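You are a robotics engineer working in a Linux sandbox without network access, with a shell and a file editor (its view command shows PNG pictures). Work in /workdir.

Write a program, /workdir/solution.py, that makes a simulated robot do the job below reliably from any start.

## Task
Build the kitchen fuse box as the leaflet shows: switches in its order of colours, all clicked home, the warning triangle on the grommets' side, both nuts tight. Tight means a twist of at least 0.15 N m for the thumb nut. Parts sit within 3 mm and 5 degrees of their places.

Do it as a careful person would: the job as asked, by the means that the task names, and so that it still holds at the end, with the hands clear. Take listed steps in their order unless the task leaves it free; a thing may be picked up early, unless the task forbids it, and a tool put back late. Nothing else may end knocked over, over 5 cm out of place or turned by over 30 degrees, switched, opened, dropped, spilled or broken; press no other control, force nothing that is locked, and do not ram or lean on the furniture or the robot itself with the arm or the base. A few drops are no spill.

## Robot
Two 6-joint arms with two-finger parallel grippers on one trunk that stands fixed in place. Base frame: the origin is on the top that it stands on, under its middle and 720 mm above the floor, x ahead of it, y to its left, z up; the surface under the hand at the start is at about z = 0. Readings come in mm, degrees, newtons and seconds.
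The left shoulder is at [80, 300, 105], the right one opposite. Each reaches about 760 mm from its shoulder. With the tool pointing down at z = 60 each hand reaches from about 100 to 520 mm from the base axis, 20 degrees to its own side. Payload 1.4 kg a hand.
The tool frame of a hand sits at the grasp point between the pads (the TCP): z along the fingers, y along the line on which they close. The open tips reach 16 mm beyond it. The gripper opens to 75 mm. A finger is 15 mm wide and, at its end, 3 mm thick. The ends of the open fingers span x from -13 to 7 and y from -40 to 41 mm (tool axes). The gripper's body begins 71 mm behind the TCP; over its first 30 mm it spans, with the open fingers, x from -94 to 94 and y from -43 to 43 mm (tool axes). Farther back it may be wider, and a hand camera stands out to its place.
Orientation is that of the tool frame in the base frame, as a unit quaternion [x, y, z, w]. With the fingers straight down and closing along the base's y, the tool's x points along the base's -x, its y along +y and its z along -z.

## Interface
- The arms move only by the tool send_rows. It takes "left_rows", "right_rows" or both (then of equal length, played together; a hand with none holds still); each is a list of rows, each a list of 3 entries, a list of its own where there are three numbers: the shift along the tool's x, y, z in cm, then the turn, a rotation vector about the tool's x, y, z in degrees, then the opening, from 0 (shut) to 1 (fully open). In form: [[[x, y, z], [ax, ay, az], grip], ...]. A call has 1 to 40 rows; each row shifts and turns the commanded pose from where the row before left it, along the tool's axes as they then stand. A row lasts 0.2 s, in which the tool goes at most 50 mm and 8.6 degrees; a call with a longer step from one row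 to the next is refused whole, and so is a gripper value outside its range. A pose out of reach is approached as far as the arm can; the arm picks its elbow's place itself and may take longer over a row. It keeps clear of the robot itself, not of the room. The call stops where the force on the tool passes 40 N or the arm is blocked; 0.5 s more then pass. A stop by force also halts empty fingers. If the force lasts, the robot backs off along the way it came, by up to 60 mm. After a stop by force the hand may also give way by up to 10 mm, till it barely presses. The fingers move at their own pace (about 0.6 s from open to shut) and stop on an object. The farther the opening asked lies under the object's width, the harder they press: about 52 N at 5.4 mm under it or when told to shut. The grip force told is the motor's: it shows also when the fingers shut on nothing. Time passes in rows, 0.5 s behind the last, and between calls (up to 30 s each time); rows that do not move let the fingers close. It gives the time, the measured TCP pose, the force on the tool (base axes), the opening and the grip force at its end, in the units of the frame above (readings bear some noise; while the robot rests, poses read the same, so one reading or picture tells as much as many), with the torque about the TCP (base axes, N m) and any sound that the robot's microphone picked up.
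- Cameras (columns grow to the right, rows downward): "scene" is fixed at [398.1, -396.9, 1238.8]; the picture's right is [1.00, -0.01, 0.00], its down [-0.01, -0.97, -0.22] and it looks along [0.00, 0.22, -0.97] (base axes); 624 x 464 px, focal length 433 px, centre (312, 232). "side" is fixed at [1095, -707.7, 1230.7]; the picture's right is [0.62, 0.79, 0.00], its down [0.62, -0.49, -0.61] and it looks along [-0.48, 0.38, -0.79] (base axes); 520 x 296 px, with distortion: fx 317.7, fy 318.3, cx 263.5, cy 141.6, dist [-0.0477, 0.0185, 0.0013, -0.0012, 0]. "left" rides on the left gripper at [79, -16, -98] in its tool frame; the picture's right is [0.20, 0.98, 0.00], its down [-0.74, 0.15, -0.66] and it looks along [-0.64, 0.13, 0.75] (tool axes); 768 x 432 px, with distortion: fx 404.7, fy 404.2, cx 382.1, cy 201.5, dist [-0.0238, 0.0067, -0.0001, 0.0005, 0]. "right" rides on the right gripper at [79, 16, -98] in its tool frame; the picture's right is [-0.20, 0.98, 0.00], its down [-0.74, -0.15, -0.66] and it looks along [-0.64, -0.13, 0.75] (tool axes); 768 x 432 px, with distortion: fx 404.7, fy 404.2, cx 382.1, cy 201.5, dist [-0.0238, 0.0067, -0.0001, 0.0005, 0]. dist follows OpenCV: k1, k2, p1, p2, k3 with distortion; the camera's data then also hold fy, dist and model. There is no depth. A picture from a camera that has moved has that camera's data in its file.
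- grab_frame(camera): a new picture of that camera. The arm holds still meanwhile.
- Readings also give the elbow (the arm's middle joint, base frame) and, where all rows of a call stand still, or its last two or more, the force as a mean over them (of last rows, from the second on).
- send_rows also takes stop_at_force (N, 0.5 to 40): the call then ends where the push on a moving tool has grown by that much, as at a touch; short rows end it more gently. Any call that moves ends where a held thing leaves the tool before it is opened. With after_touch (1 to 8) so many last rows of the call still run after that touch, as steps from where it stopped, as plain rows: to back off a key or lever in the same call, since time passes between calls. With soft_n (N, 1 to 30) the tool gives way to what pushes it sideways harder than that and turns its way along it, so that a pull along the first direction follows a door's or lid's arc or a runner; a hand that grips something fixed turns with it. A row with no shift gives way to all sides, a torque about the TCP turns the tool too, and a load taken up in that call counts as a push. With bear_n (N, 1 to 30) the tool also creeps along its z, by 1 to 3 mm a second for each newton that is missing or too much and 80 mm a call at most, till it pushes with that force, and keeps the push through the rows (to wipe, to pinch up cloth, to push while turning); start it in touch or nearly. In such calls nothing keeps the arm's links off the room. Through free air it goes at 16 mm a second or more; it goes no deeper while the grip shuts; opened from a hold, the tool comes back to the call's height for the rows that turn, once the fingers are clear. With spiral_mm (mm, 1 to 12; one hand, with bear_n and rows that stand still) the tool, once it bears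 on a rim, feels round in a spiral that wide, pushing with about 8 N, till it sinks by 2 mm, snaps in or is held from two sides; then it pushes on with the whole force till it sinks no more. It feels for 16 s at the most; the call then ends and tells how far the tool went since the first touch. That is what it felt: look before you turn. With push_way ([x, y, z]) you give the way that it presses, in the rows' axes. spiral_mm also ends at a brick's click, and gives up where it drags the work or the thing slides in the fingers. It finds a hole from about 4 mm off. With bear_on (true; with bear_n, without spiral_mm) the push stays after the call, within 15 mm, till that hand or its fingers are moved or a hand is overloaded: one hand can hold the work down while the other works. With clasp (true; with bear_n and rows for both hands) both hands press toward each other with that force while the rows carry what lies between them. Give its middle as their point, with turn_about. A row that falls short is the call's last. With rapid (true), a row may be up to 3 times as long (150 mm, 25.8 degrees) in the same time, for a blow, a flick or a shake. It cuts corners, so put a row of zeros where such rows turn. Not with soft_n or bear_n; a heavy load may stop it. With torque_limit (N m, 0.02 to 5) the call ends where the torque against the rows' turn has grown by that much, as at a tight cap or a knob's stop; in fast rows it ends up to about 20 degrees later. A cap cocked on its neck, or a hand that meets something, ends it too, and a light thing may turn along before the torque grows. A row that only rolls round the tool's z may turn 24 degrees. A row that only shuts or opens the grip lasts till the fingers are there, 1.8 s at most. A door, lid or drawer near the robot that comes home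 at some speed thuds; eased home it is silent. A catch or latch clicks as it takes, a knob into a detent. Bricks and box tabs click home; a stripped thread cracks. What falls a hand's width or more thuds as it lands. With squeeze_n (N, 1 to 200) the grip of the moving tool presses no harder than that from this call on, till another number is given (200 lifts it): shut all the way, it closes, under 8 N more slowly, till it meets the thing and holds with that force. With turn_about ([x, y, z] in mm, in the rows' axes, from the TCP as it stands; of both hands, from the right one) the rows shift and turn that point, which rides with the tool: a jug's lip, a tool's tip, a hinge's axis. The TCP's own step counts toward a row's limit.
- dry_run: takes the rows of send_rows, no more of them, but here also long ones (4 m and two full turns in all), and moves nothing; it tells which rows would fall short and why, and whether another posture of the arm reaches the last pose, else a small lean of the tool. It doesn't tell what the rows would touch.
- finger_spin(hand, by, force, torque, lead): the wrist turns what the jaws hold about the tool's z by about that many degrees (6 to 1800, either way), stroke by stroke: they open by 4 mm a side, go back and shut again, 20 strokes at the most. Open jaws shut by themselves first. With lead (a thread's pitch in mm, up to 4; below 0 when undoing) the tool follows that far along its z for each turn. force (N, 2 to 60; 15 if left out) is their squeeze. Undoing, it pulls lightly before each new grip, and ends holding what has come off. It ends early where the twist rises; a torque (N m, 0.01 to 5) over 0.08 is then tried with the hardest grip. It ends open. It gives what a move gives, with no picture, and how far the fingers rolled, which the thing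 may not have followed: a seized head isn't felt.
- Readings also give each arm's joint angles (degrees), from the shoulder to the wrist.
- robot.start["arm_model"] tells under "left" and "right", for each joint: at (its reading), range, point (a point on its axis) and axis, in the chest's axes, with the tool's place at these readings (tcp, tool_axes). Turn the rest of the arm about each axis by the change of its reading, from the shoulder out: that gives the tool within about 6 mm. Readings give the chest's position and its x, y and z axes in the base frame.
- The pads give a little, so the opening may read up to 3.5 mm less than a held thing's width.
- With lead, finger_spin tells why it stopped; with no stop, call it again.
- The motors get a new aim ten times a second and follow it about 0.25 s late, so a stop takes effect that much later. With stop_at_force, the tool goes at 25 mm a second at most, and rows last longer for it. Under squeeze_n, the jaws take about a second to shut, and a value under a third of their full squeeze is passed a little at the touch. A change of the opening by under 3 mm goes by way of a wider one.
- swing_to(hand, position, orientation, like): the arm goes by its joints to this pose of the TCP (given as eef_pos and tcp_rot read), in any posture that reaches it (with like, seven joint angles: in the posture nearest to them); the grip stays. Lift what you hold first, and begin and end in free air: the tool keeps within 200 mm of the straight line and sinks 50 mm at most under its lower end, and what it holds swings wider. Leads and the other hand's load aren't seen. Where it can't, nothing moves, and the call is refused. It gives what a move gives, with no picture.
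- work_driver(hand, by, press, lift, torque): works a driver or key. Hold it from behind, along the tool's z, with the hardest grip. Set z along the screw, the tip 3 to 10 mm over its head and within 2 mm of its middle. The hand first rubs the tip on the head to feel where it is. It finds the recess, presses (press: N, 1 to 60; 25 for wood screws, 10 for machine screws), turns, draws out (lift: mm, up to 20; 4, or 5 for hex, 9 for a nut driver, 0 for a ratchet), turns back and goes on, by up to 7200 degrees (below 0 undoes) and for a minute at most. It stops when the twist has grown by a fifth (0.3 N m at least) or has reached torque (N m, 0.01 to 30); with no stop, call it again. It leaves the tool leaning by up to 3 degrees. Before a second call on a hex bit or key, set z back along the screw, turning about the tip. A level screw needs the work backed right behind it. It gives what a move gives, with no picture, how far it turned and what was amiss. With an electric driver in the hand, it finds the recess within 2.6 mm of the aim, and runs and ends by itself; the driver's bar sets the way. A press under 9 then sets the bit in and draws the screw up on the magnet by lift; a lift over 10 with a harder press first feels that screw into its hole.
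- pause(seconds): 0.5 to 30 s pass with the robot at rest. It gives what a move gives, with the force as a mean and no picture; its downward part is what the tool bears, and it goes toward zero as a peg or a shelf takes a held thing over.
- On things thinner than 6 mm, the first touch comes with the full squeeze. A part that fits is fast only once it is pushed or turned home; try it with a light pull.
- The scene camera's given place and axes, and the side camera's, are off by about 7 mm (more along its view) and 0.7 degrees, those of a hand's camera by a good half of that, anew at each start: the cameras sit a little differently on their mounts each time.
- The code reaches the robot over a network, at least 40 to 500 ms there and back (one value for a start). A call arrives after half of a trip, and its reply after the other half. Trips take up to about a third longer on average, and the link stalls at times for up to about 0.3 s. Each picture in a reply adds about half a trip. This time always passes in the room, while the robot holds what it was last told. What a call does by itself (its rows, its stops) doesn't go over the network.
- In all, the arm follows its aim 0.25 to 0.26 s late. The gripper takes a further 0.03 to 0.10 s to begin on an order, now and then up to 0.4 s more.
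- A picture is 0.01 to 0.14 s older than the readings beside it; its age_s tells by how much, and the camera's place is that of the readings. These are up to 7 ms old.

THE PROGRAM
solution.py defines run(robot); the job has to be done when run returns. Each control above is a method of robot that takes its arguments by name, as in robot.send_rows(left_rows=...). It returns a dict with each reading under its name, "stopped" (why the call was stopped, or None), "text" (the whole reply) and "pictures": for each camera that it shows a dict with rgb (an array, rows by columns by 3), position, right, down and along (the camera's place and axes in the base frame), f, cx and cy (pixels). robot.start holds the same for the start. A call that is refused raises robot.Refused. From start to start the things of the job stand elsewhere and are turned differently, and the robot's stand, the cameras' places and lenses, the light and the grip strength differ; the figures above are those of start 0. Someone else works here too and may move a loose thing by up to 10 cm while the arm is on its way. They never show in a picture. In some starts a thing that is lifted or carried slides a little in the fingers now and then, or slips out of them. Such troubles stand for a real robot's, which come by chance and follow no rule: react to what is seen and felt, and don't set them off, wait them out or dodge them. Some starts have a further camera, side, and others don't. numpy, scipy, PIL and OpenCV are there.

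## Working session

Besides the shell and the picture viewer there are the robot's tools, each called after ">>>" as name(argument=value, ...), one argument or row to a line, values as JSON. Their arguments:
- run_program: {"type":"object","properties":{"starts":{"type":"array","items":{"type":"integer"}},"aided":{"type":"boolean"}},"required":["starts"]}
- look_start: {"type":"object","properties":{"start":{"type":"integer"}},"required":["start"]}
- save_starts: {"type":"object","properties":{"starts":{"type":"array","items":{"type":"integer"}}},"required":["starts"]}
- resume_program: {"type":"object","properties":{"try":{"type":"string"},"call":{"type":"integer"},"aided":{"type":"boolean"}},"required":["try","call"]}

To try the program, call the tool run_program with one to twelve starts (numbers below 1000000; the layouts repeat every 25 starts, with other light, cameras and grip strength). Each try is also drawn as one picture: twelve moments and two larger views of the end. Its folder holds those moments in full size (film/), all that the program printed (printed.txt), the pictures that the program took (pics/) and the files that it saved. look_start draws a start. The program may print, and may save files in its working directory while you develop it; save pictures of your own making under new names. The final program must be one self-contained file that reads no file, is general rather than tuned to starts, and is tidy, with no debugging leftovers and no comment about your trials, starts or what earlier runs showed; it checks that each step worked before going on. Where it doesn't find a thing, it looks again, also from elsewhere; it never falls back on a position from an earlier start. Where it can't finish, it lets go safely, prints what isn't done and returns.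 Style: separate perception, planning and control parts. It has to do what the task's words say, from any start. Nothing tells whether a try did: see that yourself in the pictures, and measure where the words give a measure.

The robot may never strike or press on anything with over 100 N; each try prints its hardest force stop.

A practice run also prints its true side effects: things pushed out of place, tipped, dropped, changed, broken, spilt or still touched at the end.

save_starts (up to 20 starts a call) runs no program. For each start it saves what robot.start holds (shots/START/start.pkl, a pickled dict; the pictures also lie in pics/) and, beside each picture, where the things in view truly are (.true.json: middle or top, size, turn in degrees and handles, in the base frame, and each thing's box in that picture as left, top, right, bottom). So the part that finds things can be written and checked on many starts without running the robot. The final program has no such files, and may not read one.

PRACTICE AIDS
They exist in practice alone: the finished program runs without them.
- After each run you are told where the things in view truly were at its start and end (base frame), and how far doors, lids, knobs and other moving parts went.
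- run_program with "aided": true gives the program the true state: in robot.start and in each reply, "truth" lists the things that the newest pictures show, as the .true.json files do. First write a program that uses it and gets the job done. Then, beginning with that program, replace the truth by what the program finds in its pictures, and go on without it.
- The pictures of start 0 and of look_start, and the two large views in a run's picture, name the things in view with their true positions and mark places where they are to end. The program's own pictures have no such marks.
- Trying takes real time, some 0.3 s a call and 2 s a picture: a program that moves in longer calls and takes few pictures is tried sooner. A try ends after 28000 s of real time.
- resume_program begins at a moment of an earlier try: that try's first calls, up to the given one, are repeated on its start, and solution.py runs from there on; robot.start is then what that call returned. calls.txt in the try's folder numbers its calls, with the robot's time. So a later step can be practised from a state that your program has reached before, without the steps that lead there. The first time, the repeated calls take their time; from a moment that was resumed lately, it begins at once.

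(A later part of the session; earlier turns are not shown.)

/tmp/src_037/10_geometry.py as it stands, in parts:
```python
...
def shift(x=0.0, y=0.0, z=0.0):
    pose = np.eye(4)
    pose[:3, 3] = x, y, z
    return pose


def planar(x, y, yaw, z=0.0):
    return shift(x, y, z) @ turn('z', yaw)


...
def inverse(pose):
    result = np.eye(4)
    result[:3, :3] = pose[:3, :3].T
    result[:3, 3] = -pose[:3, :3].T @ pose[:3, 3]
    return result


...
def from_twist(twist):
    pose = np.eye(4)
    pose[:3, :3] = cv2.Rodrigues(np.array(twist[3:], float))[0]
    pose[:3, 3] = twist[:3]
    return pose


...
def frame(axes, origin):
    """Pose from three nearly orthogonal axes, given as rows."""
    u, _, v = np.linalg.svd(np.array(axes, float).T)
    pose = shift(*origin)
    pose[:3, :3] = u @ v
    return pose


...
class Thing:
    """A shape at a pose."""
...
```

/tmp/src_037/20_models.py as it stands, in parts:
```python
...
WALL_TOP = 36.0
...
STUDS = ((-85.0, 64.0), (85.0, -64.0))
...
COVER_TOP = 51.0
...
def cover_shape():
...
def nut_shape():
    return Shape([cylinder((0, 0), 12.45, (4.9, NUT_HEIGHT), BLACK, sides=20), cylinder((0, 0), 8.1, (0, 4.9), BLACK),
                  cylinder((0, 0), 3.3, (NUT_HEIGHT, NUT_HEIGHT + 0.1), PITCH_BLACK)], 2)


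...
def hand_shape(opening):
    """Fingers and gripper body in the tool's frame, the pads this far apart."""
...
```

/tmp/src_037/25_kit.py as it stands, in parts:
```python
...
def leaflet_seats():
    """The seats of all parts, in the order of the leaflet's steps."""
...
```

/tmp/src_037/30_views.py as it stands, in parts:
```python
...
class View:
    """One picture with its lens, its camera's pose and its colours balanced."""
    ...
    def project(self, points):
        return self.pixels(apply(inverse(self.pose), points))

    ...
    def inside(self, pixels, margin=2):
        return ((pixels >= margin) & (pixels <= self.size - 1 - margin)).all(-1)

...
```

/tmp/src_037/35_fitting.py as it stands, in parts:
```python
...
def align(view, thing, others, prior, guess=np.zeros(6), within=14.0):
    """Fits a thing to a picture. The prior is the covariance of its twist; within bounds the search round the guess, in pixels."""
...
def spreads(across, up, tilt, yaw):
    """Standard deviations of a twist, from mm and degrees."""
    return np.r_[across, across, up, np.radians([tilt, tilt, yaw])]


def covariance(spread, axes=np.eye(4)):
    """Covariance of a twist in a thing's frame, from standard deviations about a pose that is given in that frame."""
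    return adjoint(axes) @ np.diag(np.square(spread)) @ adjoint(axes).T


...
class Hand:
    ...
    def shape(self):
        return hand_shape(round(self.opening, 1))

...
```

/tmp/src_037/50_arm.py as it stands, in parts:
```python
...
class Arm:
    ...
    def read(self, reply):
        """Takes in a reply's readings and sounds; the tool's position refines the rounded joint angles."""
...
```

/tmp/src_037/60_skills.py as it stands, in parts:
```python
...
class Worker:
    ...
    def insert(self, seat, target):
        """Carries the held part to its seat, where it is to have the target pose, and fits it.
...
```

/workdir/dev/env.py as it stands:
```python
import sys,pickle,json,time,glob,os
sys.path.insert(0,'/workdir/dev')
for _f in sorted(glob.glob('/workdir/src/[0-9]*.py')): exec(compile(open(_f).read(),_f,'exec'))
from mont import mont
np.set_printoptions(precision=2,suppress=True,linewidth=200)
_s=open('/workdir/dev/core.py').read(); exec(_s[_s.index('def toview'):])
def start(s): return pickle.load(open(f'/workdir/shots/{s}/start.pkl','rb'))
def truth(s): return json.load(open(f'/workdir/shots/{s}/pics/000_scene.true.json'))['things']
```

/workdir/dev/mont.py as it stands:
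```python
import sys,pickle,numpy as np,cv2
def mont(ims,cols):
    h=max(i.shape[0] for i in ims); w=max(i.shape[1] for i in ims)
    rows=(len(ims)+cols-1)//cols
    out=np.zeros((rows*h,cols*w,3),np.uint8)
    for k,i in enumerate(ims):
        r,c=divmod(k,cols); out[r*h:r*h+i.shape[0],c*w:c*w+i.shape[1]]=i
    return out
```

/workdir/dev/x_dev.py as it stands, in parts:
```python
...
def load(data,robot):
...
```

View /tmp/end037.png

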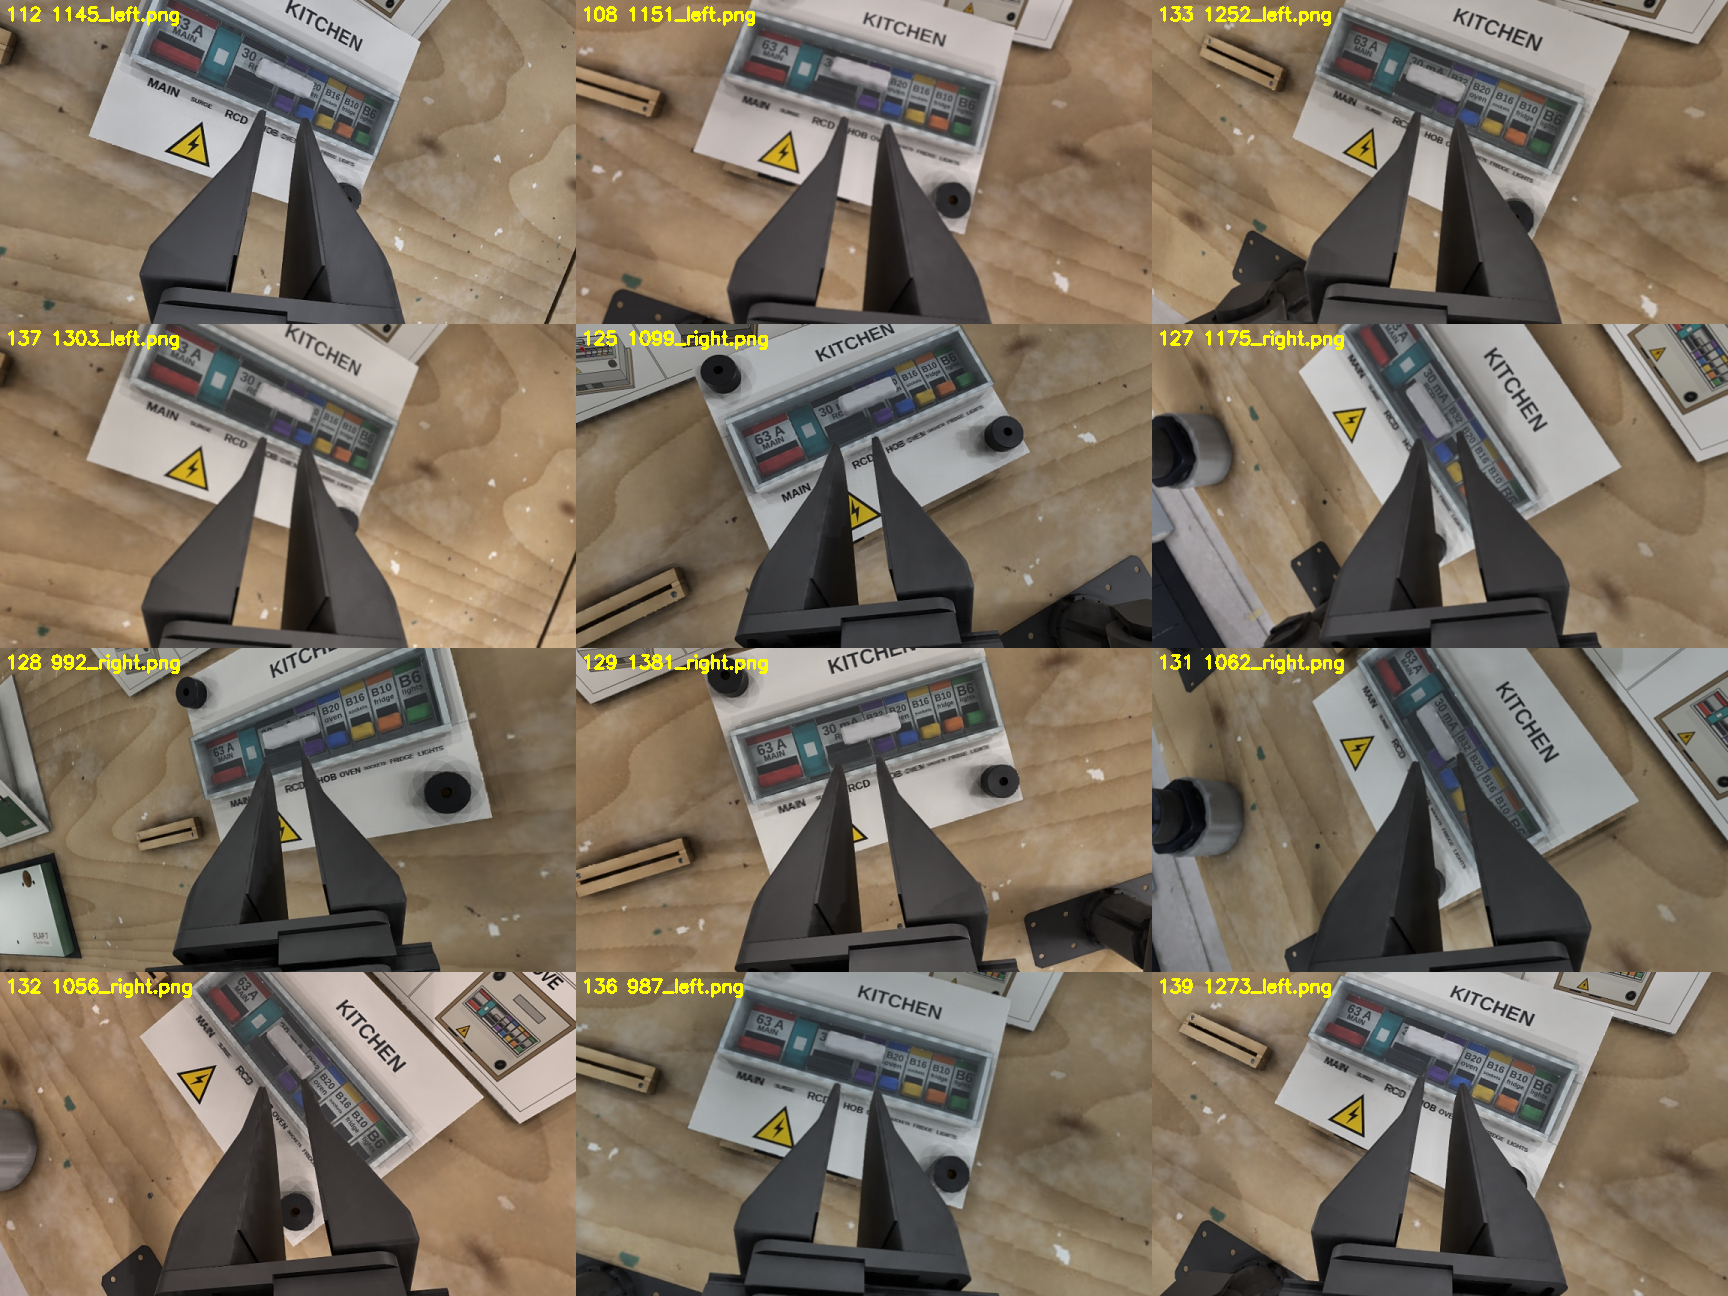

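```bash
cd /workdir; python - <<'E'
import glob,cv2,re,sys,numpy as np
sys.path.insert(0,'dev')
from mont import mont
ims=[]
for s in [112,108,133,137,125,127,128,129,131,132,136,139]:
    im=cv2.imread(sorted(glob.glob(f'runs/037_start{s}/film/*.png'))[-1]); h,w=im.shape[:2]
    im=cv2.resize(im[int(h*.25):int(h*.68),int(w*.28):int(w*.72)],(480,352),interpolation=cv2.INTER_CUBIC); cv2.putText(im,f'{s}',(5,20),0,0.6,(0,255,255),2); ims.append(im)
print(h,w)
cv2.imwrite('/tmp/end037b.png',mont(ims,4))
for s in (139,137,129):
    fs=sorted(glob.glob(f'runs/037_start{s}/pics/*.png'),key=lambda f:int(f.split('/')[-1].split('_')[0])); print(s,len(fs),[f.split('/')[-1][:-4] for f in fs])
E
```

```text
400 640
139 206 ['000_scene', '000_left', '000_right', '000_side', '009_scene', '014_left', '018_left', '022_left', '031_right', '035_right', '039_right', '043_scene', '044_scene', '048_left', '052_left', '056_left', '060_left', '064_left', '070_right', '075_right', '078_right', '082_right', '088_left', '091_left', '095_left', '098_left', '102_left', '105_left', '109_left', '112_left', '116_left', '119_left', '125_right', '128_right', '134_left', '137_left', '146_left', '157_left', '160_left', '168_left', '170_left', '178_left', '180_left', '191_left', '196_left', '201_left', '210_left', '214_left', '217_left', '224_left', '227_left', '234_left', '239_left', '243_left', '252_left', '255_left', '258_left', '267_left', '269_left', '278_left', '283_left', '286_left', '289_left', '298_left', '300_left', '308_left', '313_left', '316_left', '320_left', '328_left', '330_left', '336_left', '338_left', '352_left', '355_left', '358_left', '369_scene', '372_left', '375_left', '379_left', '382_left', '385_left', '388_left', '391_left', '395_left', '398_left', '411_left', '414_left', '424_left',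 '428_left', '442_left', '445_left', '457_left', '461_left', '475_left', '478_left', '486_left', '489_left', '498_left', '499_scene', '503_left', '506_left', '509_left', '512_left', '527_left', '530_left', '539_left', '549_left', '552_left', '560_left', '562_left', '574_left', '577_left', '580_left', '588_left', '590_left', '609_left', '613_left', '617_left', '625_left', '627_left', '637_left', '640_left', '643_left', '651_left', '654_left', '664_left', '667_left', '670_left', '678_left', '680_left', '694_left', '698_left', '701_left', '707_left', '709_left', '718_left', '721_left', '724_left', '731_left', '733_left', '746_left', '749_left', '752_left', '761_left', '772_right', '775_right', '787_right', '789_right', '798_right', '803_right', '808_left', '811_left', '818_left', '820_left', '827_left', '833_left', '836_left', '840_left', '851_left', '856_right', '859_right', '868_right', '881_left', '884_left', '893_left', '895_left', '902_left', '907_left', '910_left', '913_left', '916_left', '923_left', '925_left', '936_left', '939_left', '942_left', '977_left', '1012_left', '1049_left', '1054_right', '1057_right', '1064_right', '1066_right', '1078_right', '1081_right', '1086_left', '1121_left', '1156_left', '1191_left', '1203_left', '1206_left', '1209_left', '1217_left', '1219_left', '1228_left', '1230_left', '1236_left', '1238_left', '1244_left', '1246_left', '1252_left', '1254_left', '1261_left', '1263_left', '1273_left']
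137 185 ['000_scene', '000_left', '000_right', '000_side', '009_scene', '014_left', '018_left', '021_left', '029_right', '033_right', '037_right', '041_scene', '042_scene', '046_left', '050_left', '054_left', '058_left', '064_right', '068_right', '072_right', '076_right', '080_right', '086_left', '090_left', '093_left', '097_left', '101_left', '107_right', '110_right', '114_right', '120_left', '124_left', '128_left', '131_left', '134_left', '138_left', '143_right', '147_right', '150_right', '153_right', '157_right', '162_left', '168_right', '171_right', '175_right', '178_right', '181_right', '185_right', '191_left', '195_left', '198_left', '208_left', '210_left', '224_left', '229_right', '233_right', '240_right', '242_right', '250_right', '255_right', '259_right', '267_right', '270_right', '273_right', '280_right', '282_right', '291_right', '296_right', '301_right', '304_right', '311_right', '313_right', '319_right', '324_right', '330_left', '334_left', '344_left', '346_left', '358_left', '362_left', '365_left', '375_left', '384_left', '387_left', '394_left', '396_left', '408_left', '412_left', '415_left', '422_left', '433_left', '436_left', '443_left', '445_left', '458_left', '461_left', '464_left', '471_left', '473_left', '484_left', '487_left', '490_left', '497_left', '499_left', '508_left', '512_left', '515_left', '523_left', '525_left', '543_left', '546_left', '549_left', '556_left', '558_left', '568_left', '571_left', '575_left', '582_left', '593_right', '596_right', '604_right', '606_right', '618_right', '624_left', '627_left', '634_left', '644_left', '647_left', '659_left', '661_left', '667_left', '672_left', '676_left', '679_left', '685_left', '695_left', '699_left', '707_left', '709_left', '717_left', '722_left', '725_left', '729_left', '740_left', '746_right',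 '749_right', '756_right', '765_right', '768_right', '775_right', '777_right', '784_right', '789_right', '792_right', '795_right', '802_right', '804_right', '815_right', '818_right', '824_left', '858_left', '893_left', '927_left', '962_left', '998_left', '1032_left', '1058_left', '1062_left', '1096_left', '1126_left', '1132_right', '1135_right', '1145_right', '1147_right', '1160_right', '1163_right', '1166_right', '1201_right', '1235_right', '1272_right', '1277_left', '1280_left', '1287_left', '1289_left', '1303_left']
129 218 ['000_scene', '000_left', '000_right', '000_side', '009_scene', '015_left', '019_left', '023_left', '032_right', '036_right', '040_right', '044_scene', '045_scene', '049_left', '053_left', '057_left', '063_right', '067_right', '071_right', '075_right', '079_right', '082_right', '086_right', '089_right', '095_left', '099_left', '102_left', '106_left', '109_left', '114_left', '117_left', '125_left', '127_left', '135_left', '151_left', '154_left', '158_left', '168_left', '175_right', '178_right', '186_right', '188_right', '197_right', '203_left', '206_left', '212_left', '215_left', '220_left', '225_left', '232_right', '235_right', '243_right', '245_right', '254_right', '259_right', '265_left', '268_left', '277_left', '279_left', '292_left', '295_left', '298_left', '307_left', '319_right', '323_right', '330_right', '332_right', '344_right', '349_left', '352_left', '362_left', '375_right', '378_right', '385_right', '387_right', '399_right', '406_left', '409_left', '417_left', '419_left', '433_left', '440_right', '443_right', '451_right', '454_scene', '458_right', '462_right', '466_right', '470_right', '477_left', '480_left', '483_left', '484_scene', '490_right', '494_right', '498_right', '502_right', '507_right', '511_right', '515_right', '519_right', '525_right',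 '530_left', '533_left', '536_left', '539_left', '545_right', '550_right', '554_right', '558_right', '562_right', '566_right', '570_right', '571_scene', '575_right', '579_right', '583_right', '587_right', '591_right', '595_right', '599_right', '604_right', '608_right', '612_right', '617_left', '620_left', '623_left', '629_right', '634_right', '638_right', '642_right', '646_right', '650_right', '653_right', '656_right', '660_right', '665_left', '668_left', '671_left', '682_left', '694_right', '697_right', '705_right', '707_right', '716_right', '721_left', '724_left', '733_left', '735_left', '749_left', '752_left', '755_left', '762_left', '764_left', '775_left', '782_right', '785_right', '796_right', '798_right', '812_right', '817_left', '820_left', '833_left', '835_left', '842_left', '847_left', '850_left', '856_right', '859_right', '865_right', '867_right', '885_right', '890_right', '893_right', '897_right', '907_right', '910_right', '913_right', '922_scene', '925_right', '928_right', '931_right', '934_right', '942_right', '951_right', '954_right', '963_right', '965_right', '972_right', '978_right', '981_right', '984_right', '991_right', '993_right', '1004_right', '1007_right', '1010_right', '1046_right', '1080_right', '1116_right', '1150_right', '1186_right', '1220_right', '1223_right', '1226_right', '1233_right', '1235_right', '1245_right', '1248_right', '1253_right', '1287_right', '1322_right', '1358_right', '1361_right', '1364_right', '1370_right', '1372_right', '1381_right']
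```

View /tmp/end037b.png

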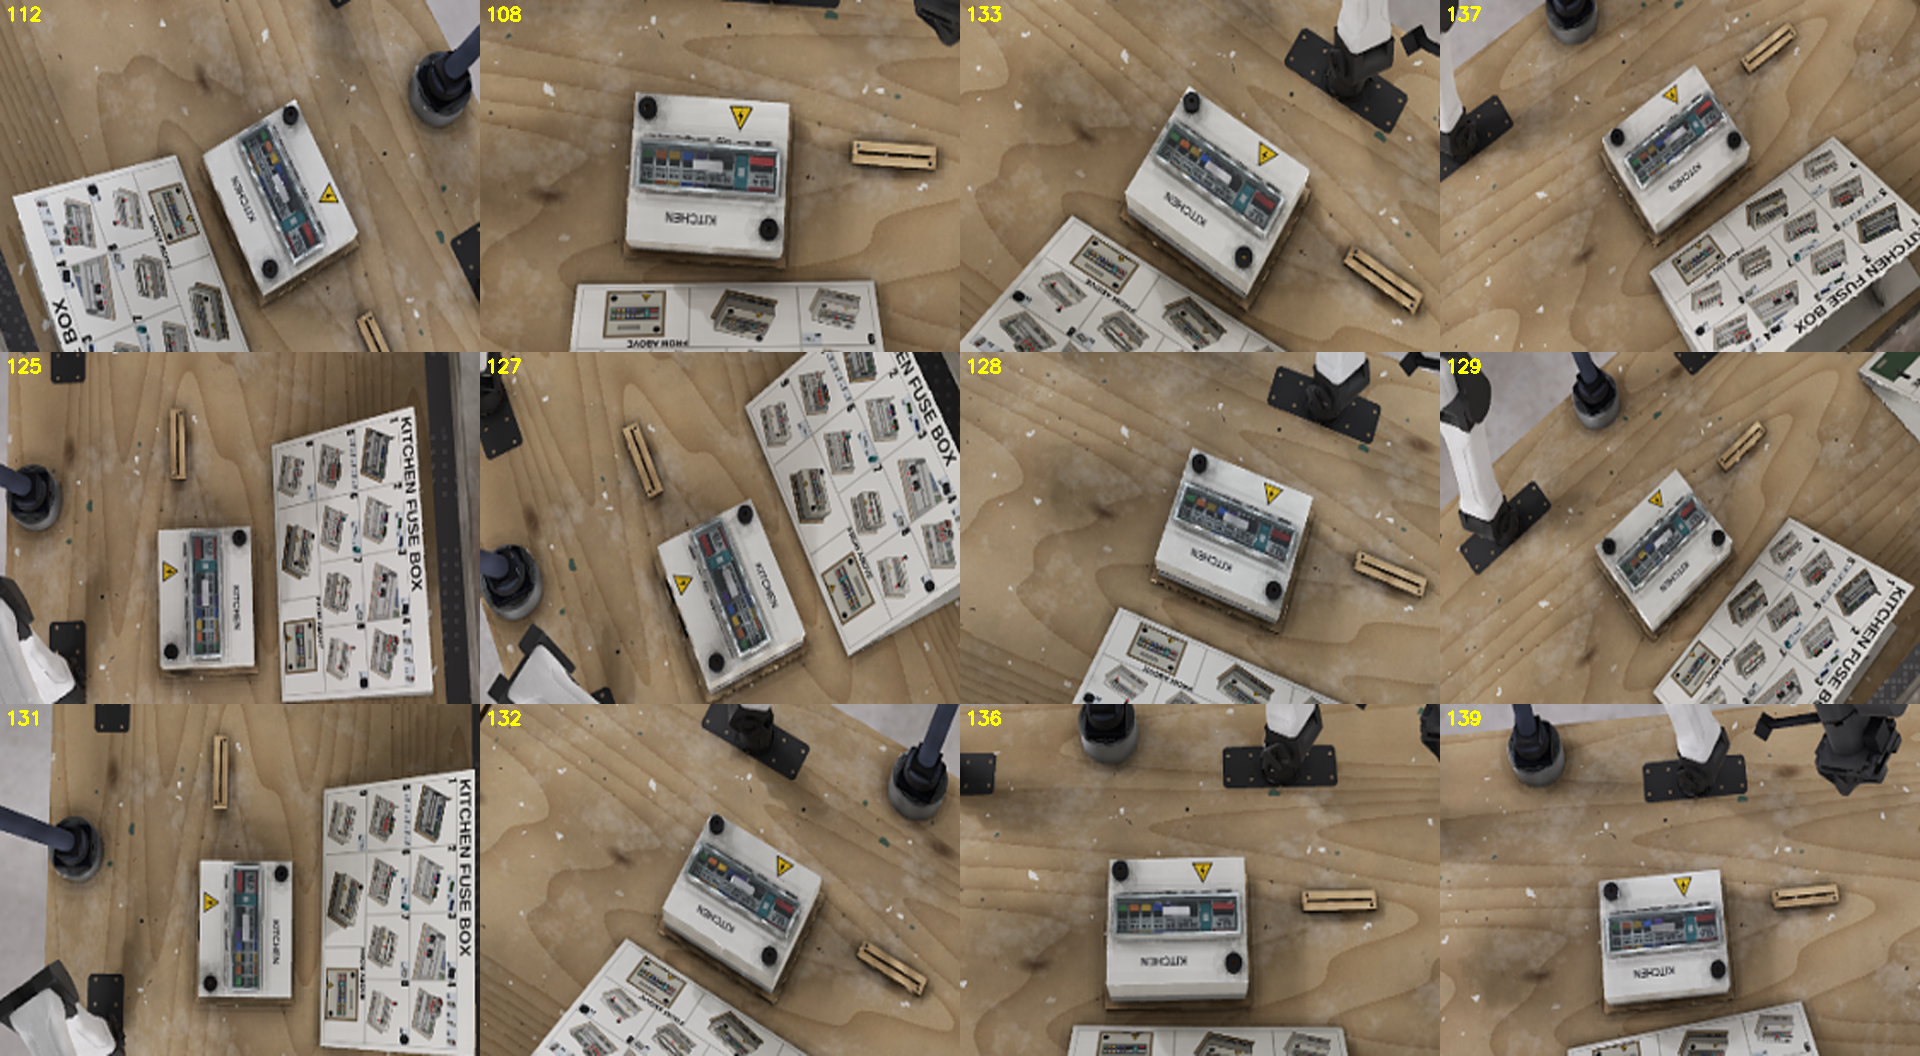

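```bash
cd /workdir; python - <<'E'
import glob,cv2,re,sys,numpy as np
sys.path.insert(0,'dev')
from mont import mont
def m(s,names,out):
    ims=[]
    for n in names:
        im=cv2.resize(cv2.imread(glob.glob(f'runs/037_start{s}/pics/{n}_*.png')[0]),(576,324),interpolation=cv2.INTER_AREA); cv2.putText(im,f'{n}',(5,20),0,0.6,(0,255,255),2); ims.append(im)
    cv2.imwrite(out,mont(ims,3))
m(139,[358,379,385,398,414,428,445,461,478,489,512,530],'/tmp/m139.png')
m(137,[818,824,858,893,927,962,998,1032,1058,1062,1096,1126],'/tmp/m137.png')
E
```

```text
(no output)
```

View /tmp/m139.png

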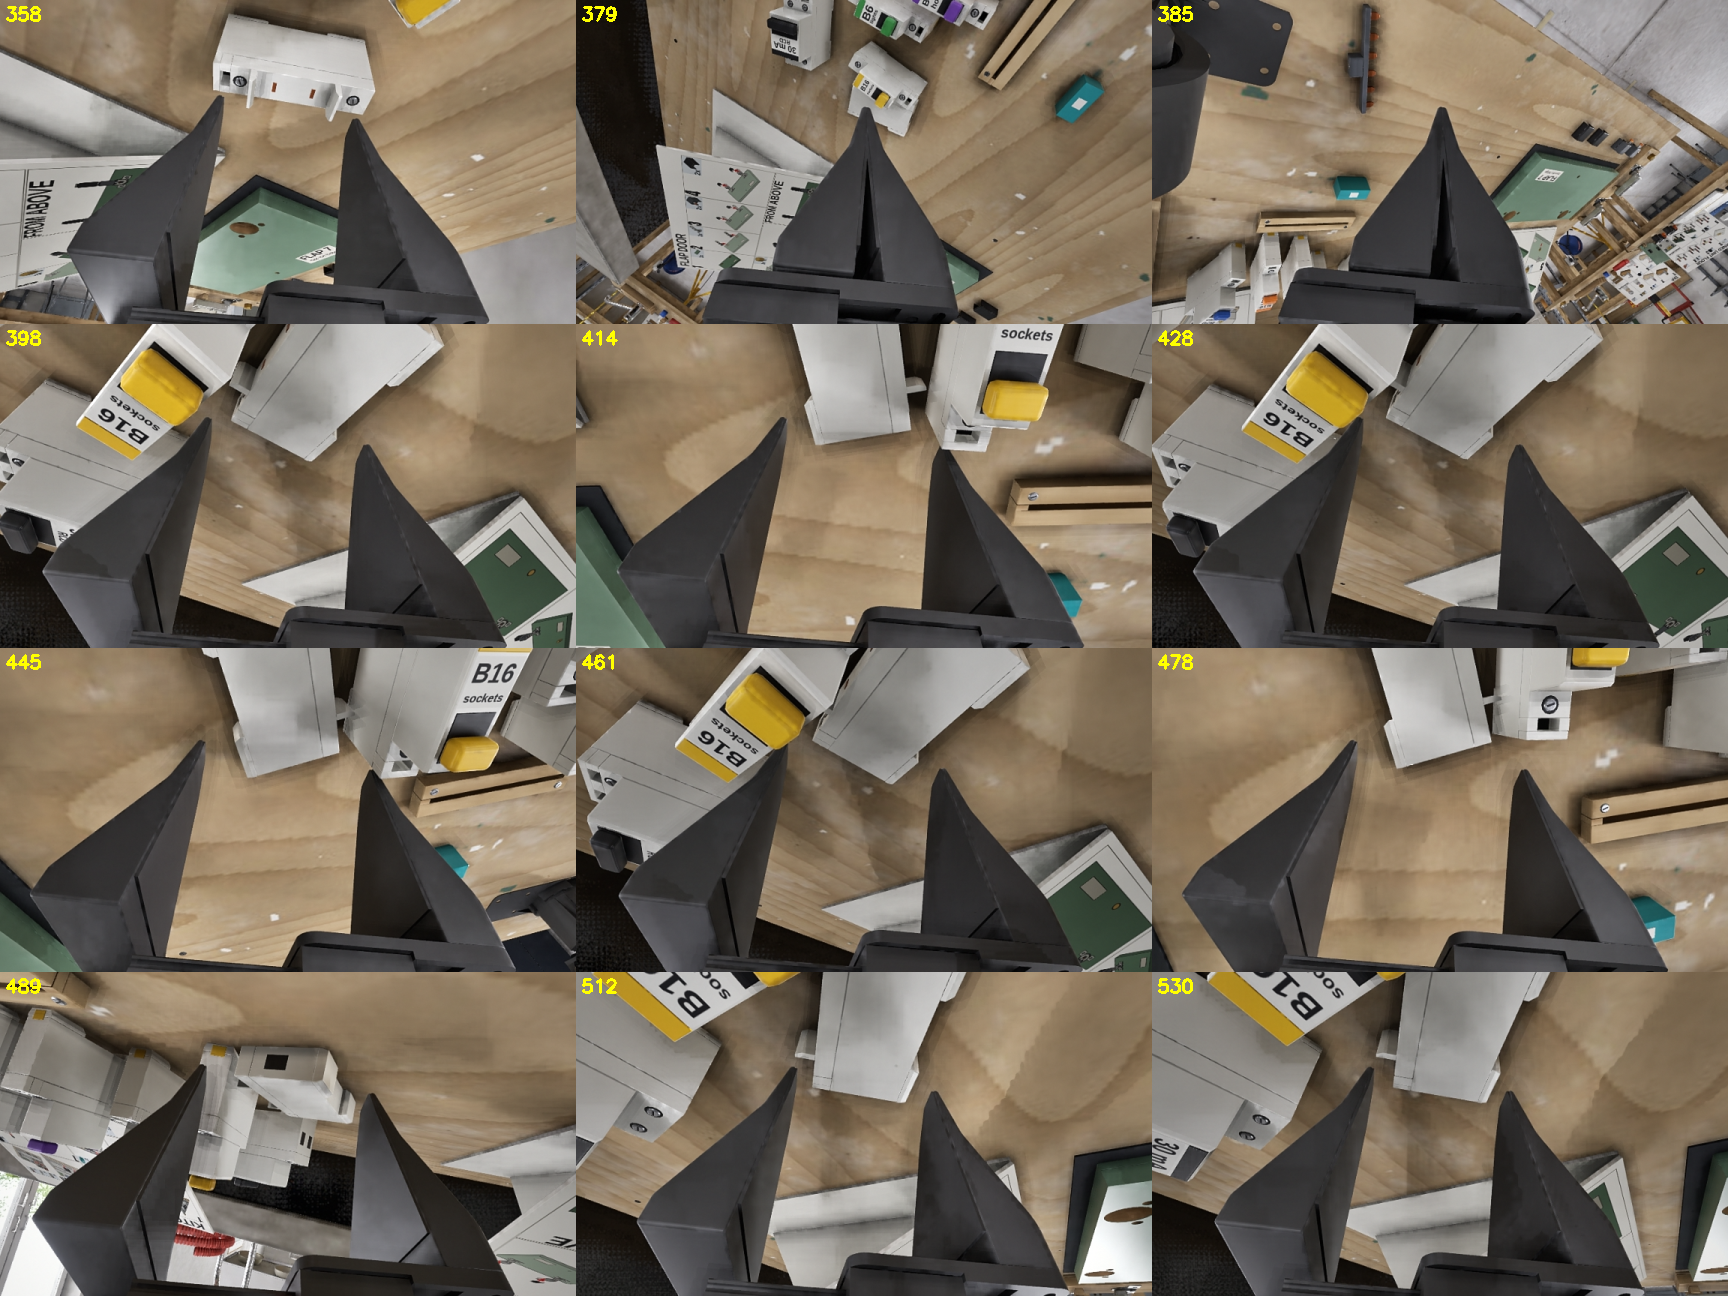

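View /tmp/m137.png

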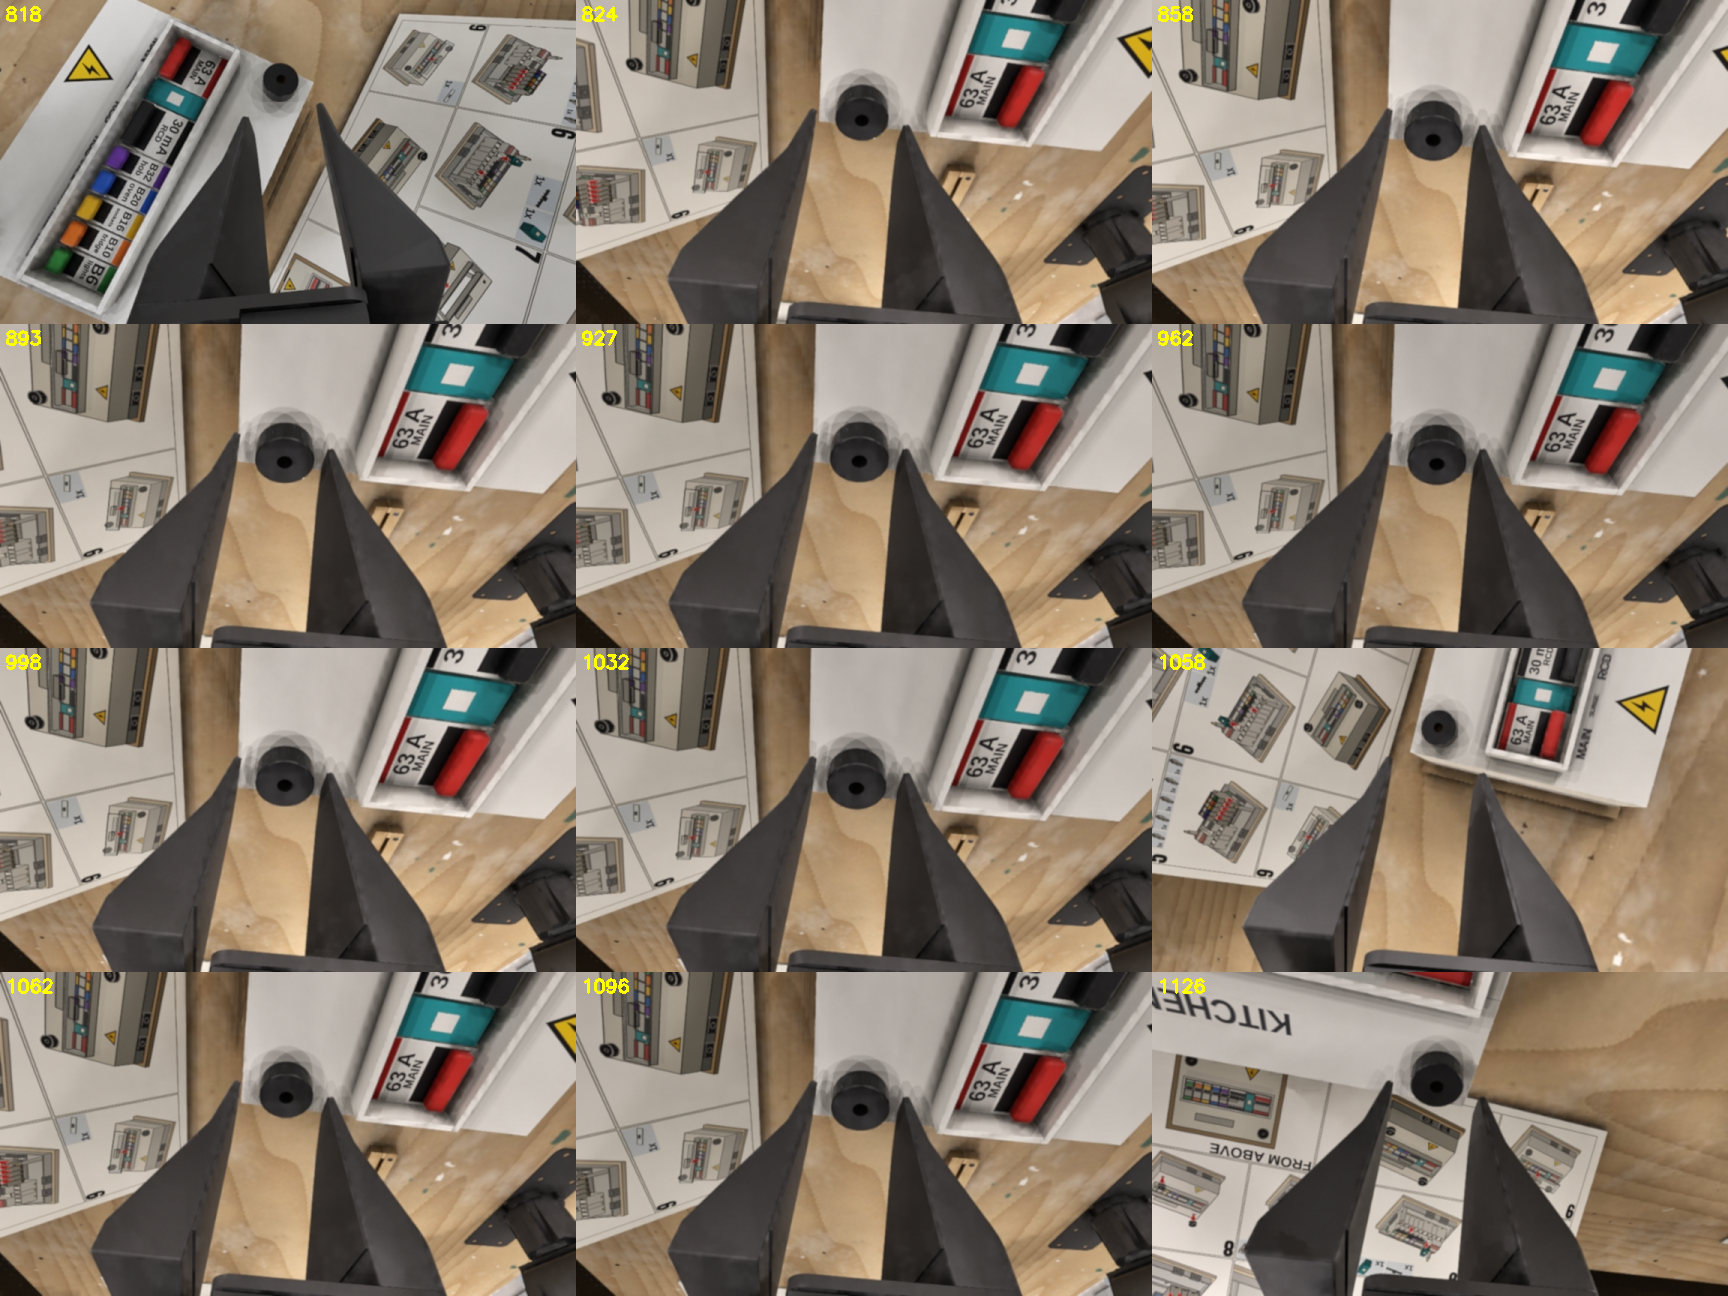

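```bash
cd /workdir; sed -n '/def toview/,$p' dev/core.py | head -30; sed -n 1,60p src/30_views.py; grep -n "def align" -A48 src/35_fitting.py; cat runs/037_start137/pics/1126_left.json; grep -h -A8 "take .* width 48" runs/0[23]*_*/trace.txt | grep -E "take|width|missed" | cut -c1-150 | head -40
```

```text
def toview(f):
    c=f['true']
    return View(dict(position=c.c,right=c.R[0],down=c.R[1],along=c.R[2],f=c.K[0,0],fy=c.K[1,1],cx=c.K[0,2],cy=c.K[1,2],dist=c.d,rgb=f['rgb']))
def overlay(view,thing,others,n=400,pad=10,flip=True,o=None):
    o=o or Outline(view,thing,others,3)
    if not len(o): return np.zeros((n,n,3),np.uint8)
    lo,hi=o.pixels.min(0)-pad,o.pixels.max(0)+pad; s=n/(hi-lo).max(); c=(lo+hi)/2
    s=-s if flip else s
    M=np.array([[s,0,n/2-s*c[0]],[0,s,n/2-s*c[1]]])
    im=np.clip(cv2.warpAffine(view.rgb,M,(n,n),flags=cv2.INTER_CUBIC),0,255).astype(np.uint8)[:,:,::-1].copy()
    w,t=o.match(np.zeros(len(o)),1.2)
    for q,nn,tt,ww in zip((o.pixels-c)*s+n/2,o.normals,t/o.weight,o.weight):
        d=np.array([nn[1],-nn[0]])*1.5
        cv2.line(im,tuple(((q-d)*16).astype(int)),tuple(((q+d)*16).astype(int)),(0,255,0) if tt>0.4 else (255,0,255),1,cv2.LINE_AA,4)
    return im

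# ======================================================================================================
# Perception: pictures and the evidence in them
# ======================================================================================================


def tone(rgb):
    """Log brightness and two opponent colour values."""
    rgb = np.asarray(rgb, np.float32)
    level = rgb.mean(-1) + 8
    red, green, blue = rgb[..., 0], rgb[..., 1], rgb[..., 2]
    return np.stack([np.log(level), (red - green) / level, ((red + green) / 2 - blue) / level], -1)


def leeway(tones):
    """How much more than usual the brightness of tones may vary: a strong colour is told by its hue."""
    return np.maximum(np.linalg.norm(tones[..., 1:], axis=-1) - 0.45, 0)


def sheen(colour, normal, rays):
    """How much lighter than usual faces may look: dark ones that face up mirror the room when seen at a slant."""
    return (colour.max(-1) < 100) * (normal[..., 2] > 0.8) * 2.2 * np.maximum(0.8 + (normal * rays).sum(-1), 0)


def colour_misfit(seen, expected, lighter=0.0):
    """Squared, normalised distance between tones, with room for shade and for being so much lighter."""
    strength = np.linalg.norm(expected[..., 1:], axis=-1)
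    along = expected[..., 1:] / (strength[..., None] + 1e-6)
    change = seen[..., 1:] - expected[..., 1:]
    radial = (change * along).sum(-1)
    across = (change ** 2).sum(-1) - radial ** 2
    light = seen[..., 0] - expected[..., 0]
    return ((radial / (0.08 + 0.22 * strength)) ** 2 + across / (0.07 + 0.08 * strength) ** 2
            + (light / (np.where(light < 0, 0.5, 0.35 + lighter) + leeway(expected))) ** 2)


class View:
    """One picture with its lens, its camera's pose and its colours balanced."""

    def __init__(self, picture, gains=None):
        self.pose = frame([picture[k] for k in ('right', 'down', 'along')], picture['position'])
        self.focal = np.array([picture['f'], picture.get('fy', picture['f'])], float)
        self.centre = np.array([picture['cx'], picture['cy']], float)
        self.dist = np.array(picture.get('dist', [0] * 5), float)
        raw = np.asarray(picture['rgb'], np.float32)
        self.size = np.array(raw.shape[1::-1])
        self.gains = wood_gains(self, raw, gains)
        self.camera = None
        self.rgb = raw * self.gains.astype(np.float32)

    def pixels(self, points):
        """Pixel places of points given in the camera's frame."""
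        depth = np.maximum(points[..., 2], 1.0)
        x, y = points[..., 0] / depth, points[..., 1] / depth
        k1, k2, p1, p2 = self.dist[:4]
        r2 = np.minimum(x * x + y * y, 3.0)
        radial = 1 + r2 * (k1 + k2 * r2)
        bent = [x * radial + 2 * p1 * x * y + p2 * (r2 + 2 * x * x), y * radial + p1 * (r2 + 2 * y * y) + 2 * p2 * x * y]
        return np.stack(bent, -1) * self.focal + self.centre

76:def align(view, thing, others, prior, guess=np.zeros(6), within=14.0):
77-    """Fits a thing to a picture. The prior is the covariance of its twist; within bounds the search round the guess, in pixels."""
78-    relative = inverse(view.pose) @ thing.pose
79-    stiffness = np.linalg.inv(prior)
80-    guessed = Thing(thing.shape, thing.pose @ from_twist(guess))
81-    outline = Outline(view, guessed, others, 4, 120)
82-    if len(outline) < 10:
83-        return NO_FIT
84-    slopes = outline.slopes(view, relative)
85-    search = np.linalg.inv(stiffness + slopes.T @ slopes / len(outline) / within ** 2)
86-    blur = float(np.sqrt(np.mean(((slopes @ search) * slopes).sum(1))))
87-    twist = guess
88-    if blur > 0.8:
89-        outline = Outline(view, guessed, others, min(3 * blur + 4, 36), 150)
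90-        slopes = outline.slopes(view, relative)
91-        coarse = float(np.clip(blur / 3, 1.2, 3))
92-        kernel = np.exp(-0.5 * ((outline.offsets[:, None] - np.arange(-outline.reach, outline.reach + 1)[:, None]) / coarse) ** 2)
93-        table = np.minimum((outline.fit[:, None] * kernel).max(2), 0.5) * outline.weight[:, None]
94-        table[:, [0, -1]] = 0
95-        draws = np.random.default_rng(0).normal(size=(3000, 6)) * np.linspace(0, 1.5, 3000)[:, None]
96-        twists = draws @ np.linalg.cholesky(search).T
97-        misses = twists @ slopes.T
98-        cells = np.clip(np.rint(misses).astype(int) + outline.reach, 0, 2 * outline.reach)
99-        scores = table[np.arange(len(outline)), cells].sum(1) / outline.weight.sum() - 0.001 * (draws ** 2).sum(1)
100-        results = []
101-        for _ in range(5):
102-            best = scores.argmax()
103-            scores[np.sqrt(((misses - misses[best]) ** 2).mean(1)) < coarse] = -1
104-            twist = descend(view, outline, relative, guess + twists[best], stiffness, coarse * np.array([1.3, 1, 1, 0.7]))[0]
105-            twist = descend(view, outline, relative, twist, stiffness, (1.2, 1))[0]
106-            support = outline.support(outline.misses(view, relative @ from_twist(twist)))
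107-            results.append((support - 0.004 * twist @ stiffness @ twist, twist))
108-        twist = max(results, key=lambda result: result[0])[1]
109-    outline = Outline(view, Thing(thing.shape, thing.pose @ from_twist(twist)), others, 5)
110-    if len(outline) < 10:
111-        return NO_FIT
112-    twist, information = descend(view, outline, relative, twist, stiffness, (1.6, 1.2, 1, 1))
113-    support = outline.support(outline.misses(view, relative @ from_twist(twist)))
114-    cover = colour_cover(view, Thing(thing.shape, thing.pose @ from_twist(twist)), others)
115-    return Fit(twist, information, support, cover, len(outline))
116-
117-
118-def spreads(across, up, tilt, yaw):
119-    """Standard deviations of a twist, from mm and degrees."""
120-    return np.r_[across, across, up, np.radians([tilt, tilt, yaw])]
121-
122-
123-def covariance(spread, axes=np.eye(4)):
124-    """Covariance of a twist in a thing's frame, from standard deviations about a pose that is given in that frame."""
{"position": [311.7, 81.6, 224.0], "right": [-0.2195, 0.9756, -0.0064], "down": [0.6931, 0.1606, 0.7027], "along": [0.6866, 0.1498, -0.7114], "f": 404.7, "cx": 382.1, "cy": 201.5, "fy": 404.2, "dist": [-0.0238, 0.0067, -0.0001, 0.0005, 0], "model": "radial", "age_s": 0.123}
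```

```bash
cd /workdir; export OMP_NUM_THREADS=1 OPENBLAS_NUM_THREADS=1; cat > dev/nuth.py <<'E'
exec(open('/workdir/dev/env.py').read())
def view_of(f):
    j=json.load(open(f[:-4]+'.json')); j['rgb']=cv2.imread(f)[:,:,::-1]; return View(j)
cov,nut=cover_shape(),nut_shape()
seats=leaflet_seats()
def heights(f,x,y):
    v=view_of(f); box=planar(x,y,-90); pose=box@shift(z=WALL_TOP)
    side=-1 if 'left' in f else 1
    cam=frame([[-0.2*side,0.98,0],[-0.74,-0.15*side,-0.66],[-0.64,-0.13*side,0.75]],[79,16*side,-98])
    hand=Thing(hand_shape(38),v.pose@inverse(cam))
    prior=covariance(spreads(4,4,3,3),inverse(pose)@v.pose)
    best=None
    rng=np.random.default_rng(1)
    for k in range(14):
        g=np.linalg.cholesky(prior)@rng.normal(size=6)*(k>0)
        fit=align(v,Thing(cov,pose),[hand],prior,g,30)
        if best is None or fit.score>best.score: best=fit
    pose=pose@from_twist(best.twist)
    fit=align(v,Thing(cov,pose),[hand],covariance(spreads(3,3,1,1),inverse(pose)@v.pose)); pose=pose@from_twist(fit.twist)
    out=f'{os.path.basename(f)[:-4]:>10} cover {fit.score:.2f}'
    for i,s in enumerate(STUDS):
        r=[]
        for h in (0,3,6,9):
            p=pose@shift(*s,COVER_TOP+h)
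            if not v.inside(v.project(p[None,:3,3]),20).all(): continue
            n=align(v,Thing(nut,p),[hand],covariance(spreads(0.3,3,0.3,0.3))); r.append((n.score,h+n.twist[2]))
        if r and max(r)[0]>1.1: out+=f' | nut{i} h {max(r)[1]:.1f} ({max(r)[0]:.2f})'
    return out
if __name__=='__main__':
    d,x,y=sys.argv[1],float(sys.argv[2]),float(sys.argv[3])
    for n in sys.argv[4:]: print(heights(glob.glob(f'{d}/pics/{n}_*.png')[0],x,y),flush=True)
E
time python dev/nuth.py runs/037_start137 331 20 815 818 824 858 893 927 962 998 1032 1058 1062 1096 1126 1145 1160 1163 1166 1201 1235 1272 1287
```

```text
 815_right cover 1.52 | nut0 h 5.5 (1.22)
 818_right cover 1.41 | nut0 h 5.3 (1.29)
  824_left cover 1.38 | nut0 h 4.7 (1.66)
  858_left cover 1.37 | nut0 h 3.7 (1.68)
  893_left cover 1.38 | nut0 h 3.0 (1.68)
  927_left cover 1.37 | nut0 h 2.3 (1.66)
  962_left cover 1.36 | nut0 h 1.5 (1.69)
  998_left cover 1.38 | nut0 h 0.9 (1.67)
 1032_left cover 1.36 | nut0 h 0.1 (1.68)
 1058_left cover 1.44 | nut0 h -1.8 (1.31)
 1062_left cover 1.37 | nut0 h 0.0 (1.63)
 1096_left cover 1.38 | nut0 h -1.1 (1.65)
 1126_left cover 1.49 | nut0 h -0.5 (1.38)
1145_right cover 1.40
1160_right cover 1.71
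1163_right cover 1.38 | nut0 h -0.4 (1.70) | nut1 h 4.1 (1.59)
1166_right cover 1.45 | nut1 h 6.1 (1.44)
1201_right cover 1.46 | nut1 h 5.2 (1.33)
1235_right cover 1.48 | nut1 h 3.4 (1.30)
1272_right cover 1.48 | nut1 h -1.3 (1.53)
 1287_left cover 1.34
real	0m16.690s
user	0m15.957s
sys	0m0.564s
```

```bash
cd /workdir; export OMP_NUM_THREADS=1 OPENBLAS_NUM_THREADS=1; cat > dev/nutall.py <<'E'
__name__='x'
exec(open('/workdir/dev/nuth.py').read())
def report(d,x,y):
    fs=sorted([f for f in glob.glob(d+'/pics/*.png') if 'left' in f or 'right' in f],key=lambda f:int(f.split('/')[-1].split('_')[0]))[-32:]
    hs={'0':[],'1':[]}
    for f in fs:
        try: o=heights(f,x,y)
        except Exception as e: continue
        if float(re.search(r'cover (\S+)',o)[1])<1.25: continue
        for i,h,s in re.findall(r'nut(\d) h (\S+) \((\S+)\)',o):
            if float(s)>1.3: hs[i].append(float(h))
    print(d,hs['0'][-7:],hs['1'][-7:],flush=True)
for a in sys.argv[2:]:
    s,x,y=a.split(','); report(f'runs/{sys.argv[1]}_start{s}',float(x),float(y))
E
time python dev/nutall.py 037 112,331,21 108,330,221 133,329,221 137,331,20 125,330,-180 127,329,-179 128,329,219 129,329,-80 131,329,-129 132,331,-179 136,330,121 139,330,219
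```

```text
runs/037_start112 [14.0, 5.8, 4.4, 2.7, 0.7, -1.0, 0.7] [4.3, 6.3, 5.0, 5.2, -0.3, 0.2]
runs/037_start108 [17.9, 11.9, 6.4, 4.2, 2.5, 0.9, 0.8] [5.7, 4.8, 3.0, 1.2, -0.5, 1.1, -0.2]
runs/037_start133 [13.8, 3.6, 3.8, 1.9, 0.1, -1.6, 1.3] [4.9, 5.0, 3.1, 1.6, 0.9, -0.1, -0.4]
runs/037_start137 [0.9, 0.1, -1.8, 0.0, -1.1, -0.5, -0.4] [4.1, 6.1, 5.2, -1.3, 5.4]
runs/037_start125 [-0.1, -0.1, -2.1, -1.6, -0.1, -0.4, -0.0] [14.7, 4.8, 6.4, 1.1, -0.7]
runs/037_start127 [-1.6, 1.9, -2.2, -1.0, -0.5, -0.5, -0.3] [13.7, 5.7, 4.8, 3.2, 1.3, 0.1]
runs/037_start128 [5.1, 5.2, 3.8, 1.9, -0.9, 1.1, 1.4] [16.6, 1.6, 7.0, 6.9, 5.4, 2.9, 0.5]
runs/037_start129 [4.4, 3.3, 2.5, 1.5, 0.6, 1.1, 1.5] [6.7, 5.8, 4.9, 2.8, -1.0, -0.3]
runs/037_start131 [4.3, 3.3, 2.0, 1.0, 0.0, -0.8, 0.1] [6.2, 5.6, 4.1, 1.3, -0.4]
runs/037_start132 [2.0, 0.4, 1.1, -0.2, -0.1, -0.4, -1.0] [4.7, 0.2]
runs/037_start136 [16.3, 4.0, 2.8, 1.4, -0.6, -2.4, -0.5] [5.3, 4.5, 2.8, 0.9, 0.9, 0.9, -2.8]
runs/037_start139 [4.6, 6.1, 4.4, 2.4, -0.6, 0.9, 0.8] [-1.4, -1.0, -1.0, -0.9, -1.0, -1.0, -1.1]
real	4m30.913s
user	4m27.021s
sys	0m3.459s
```

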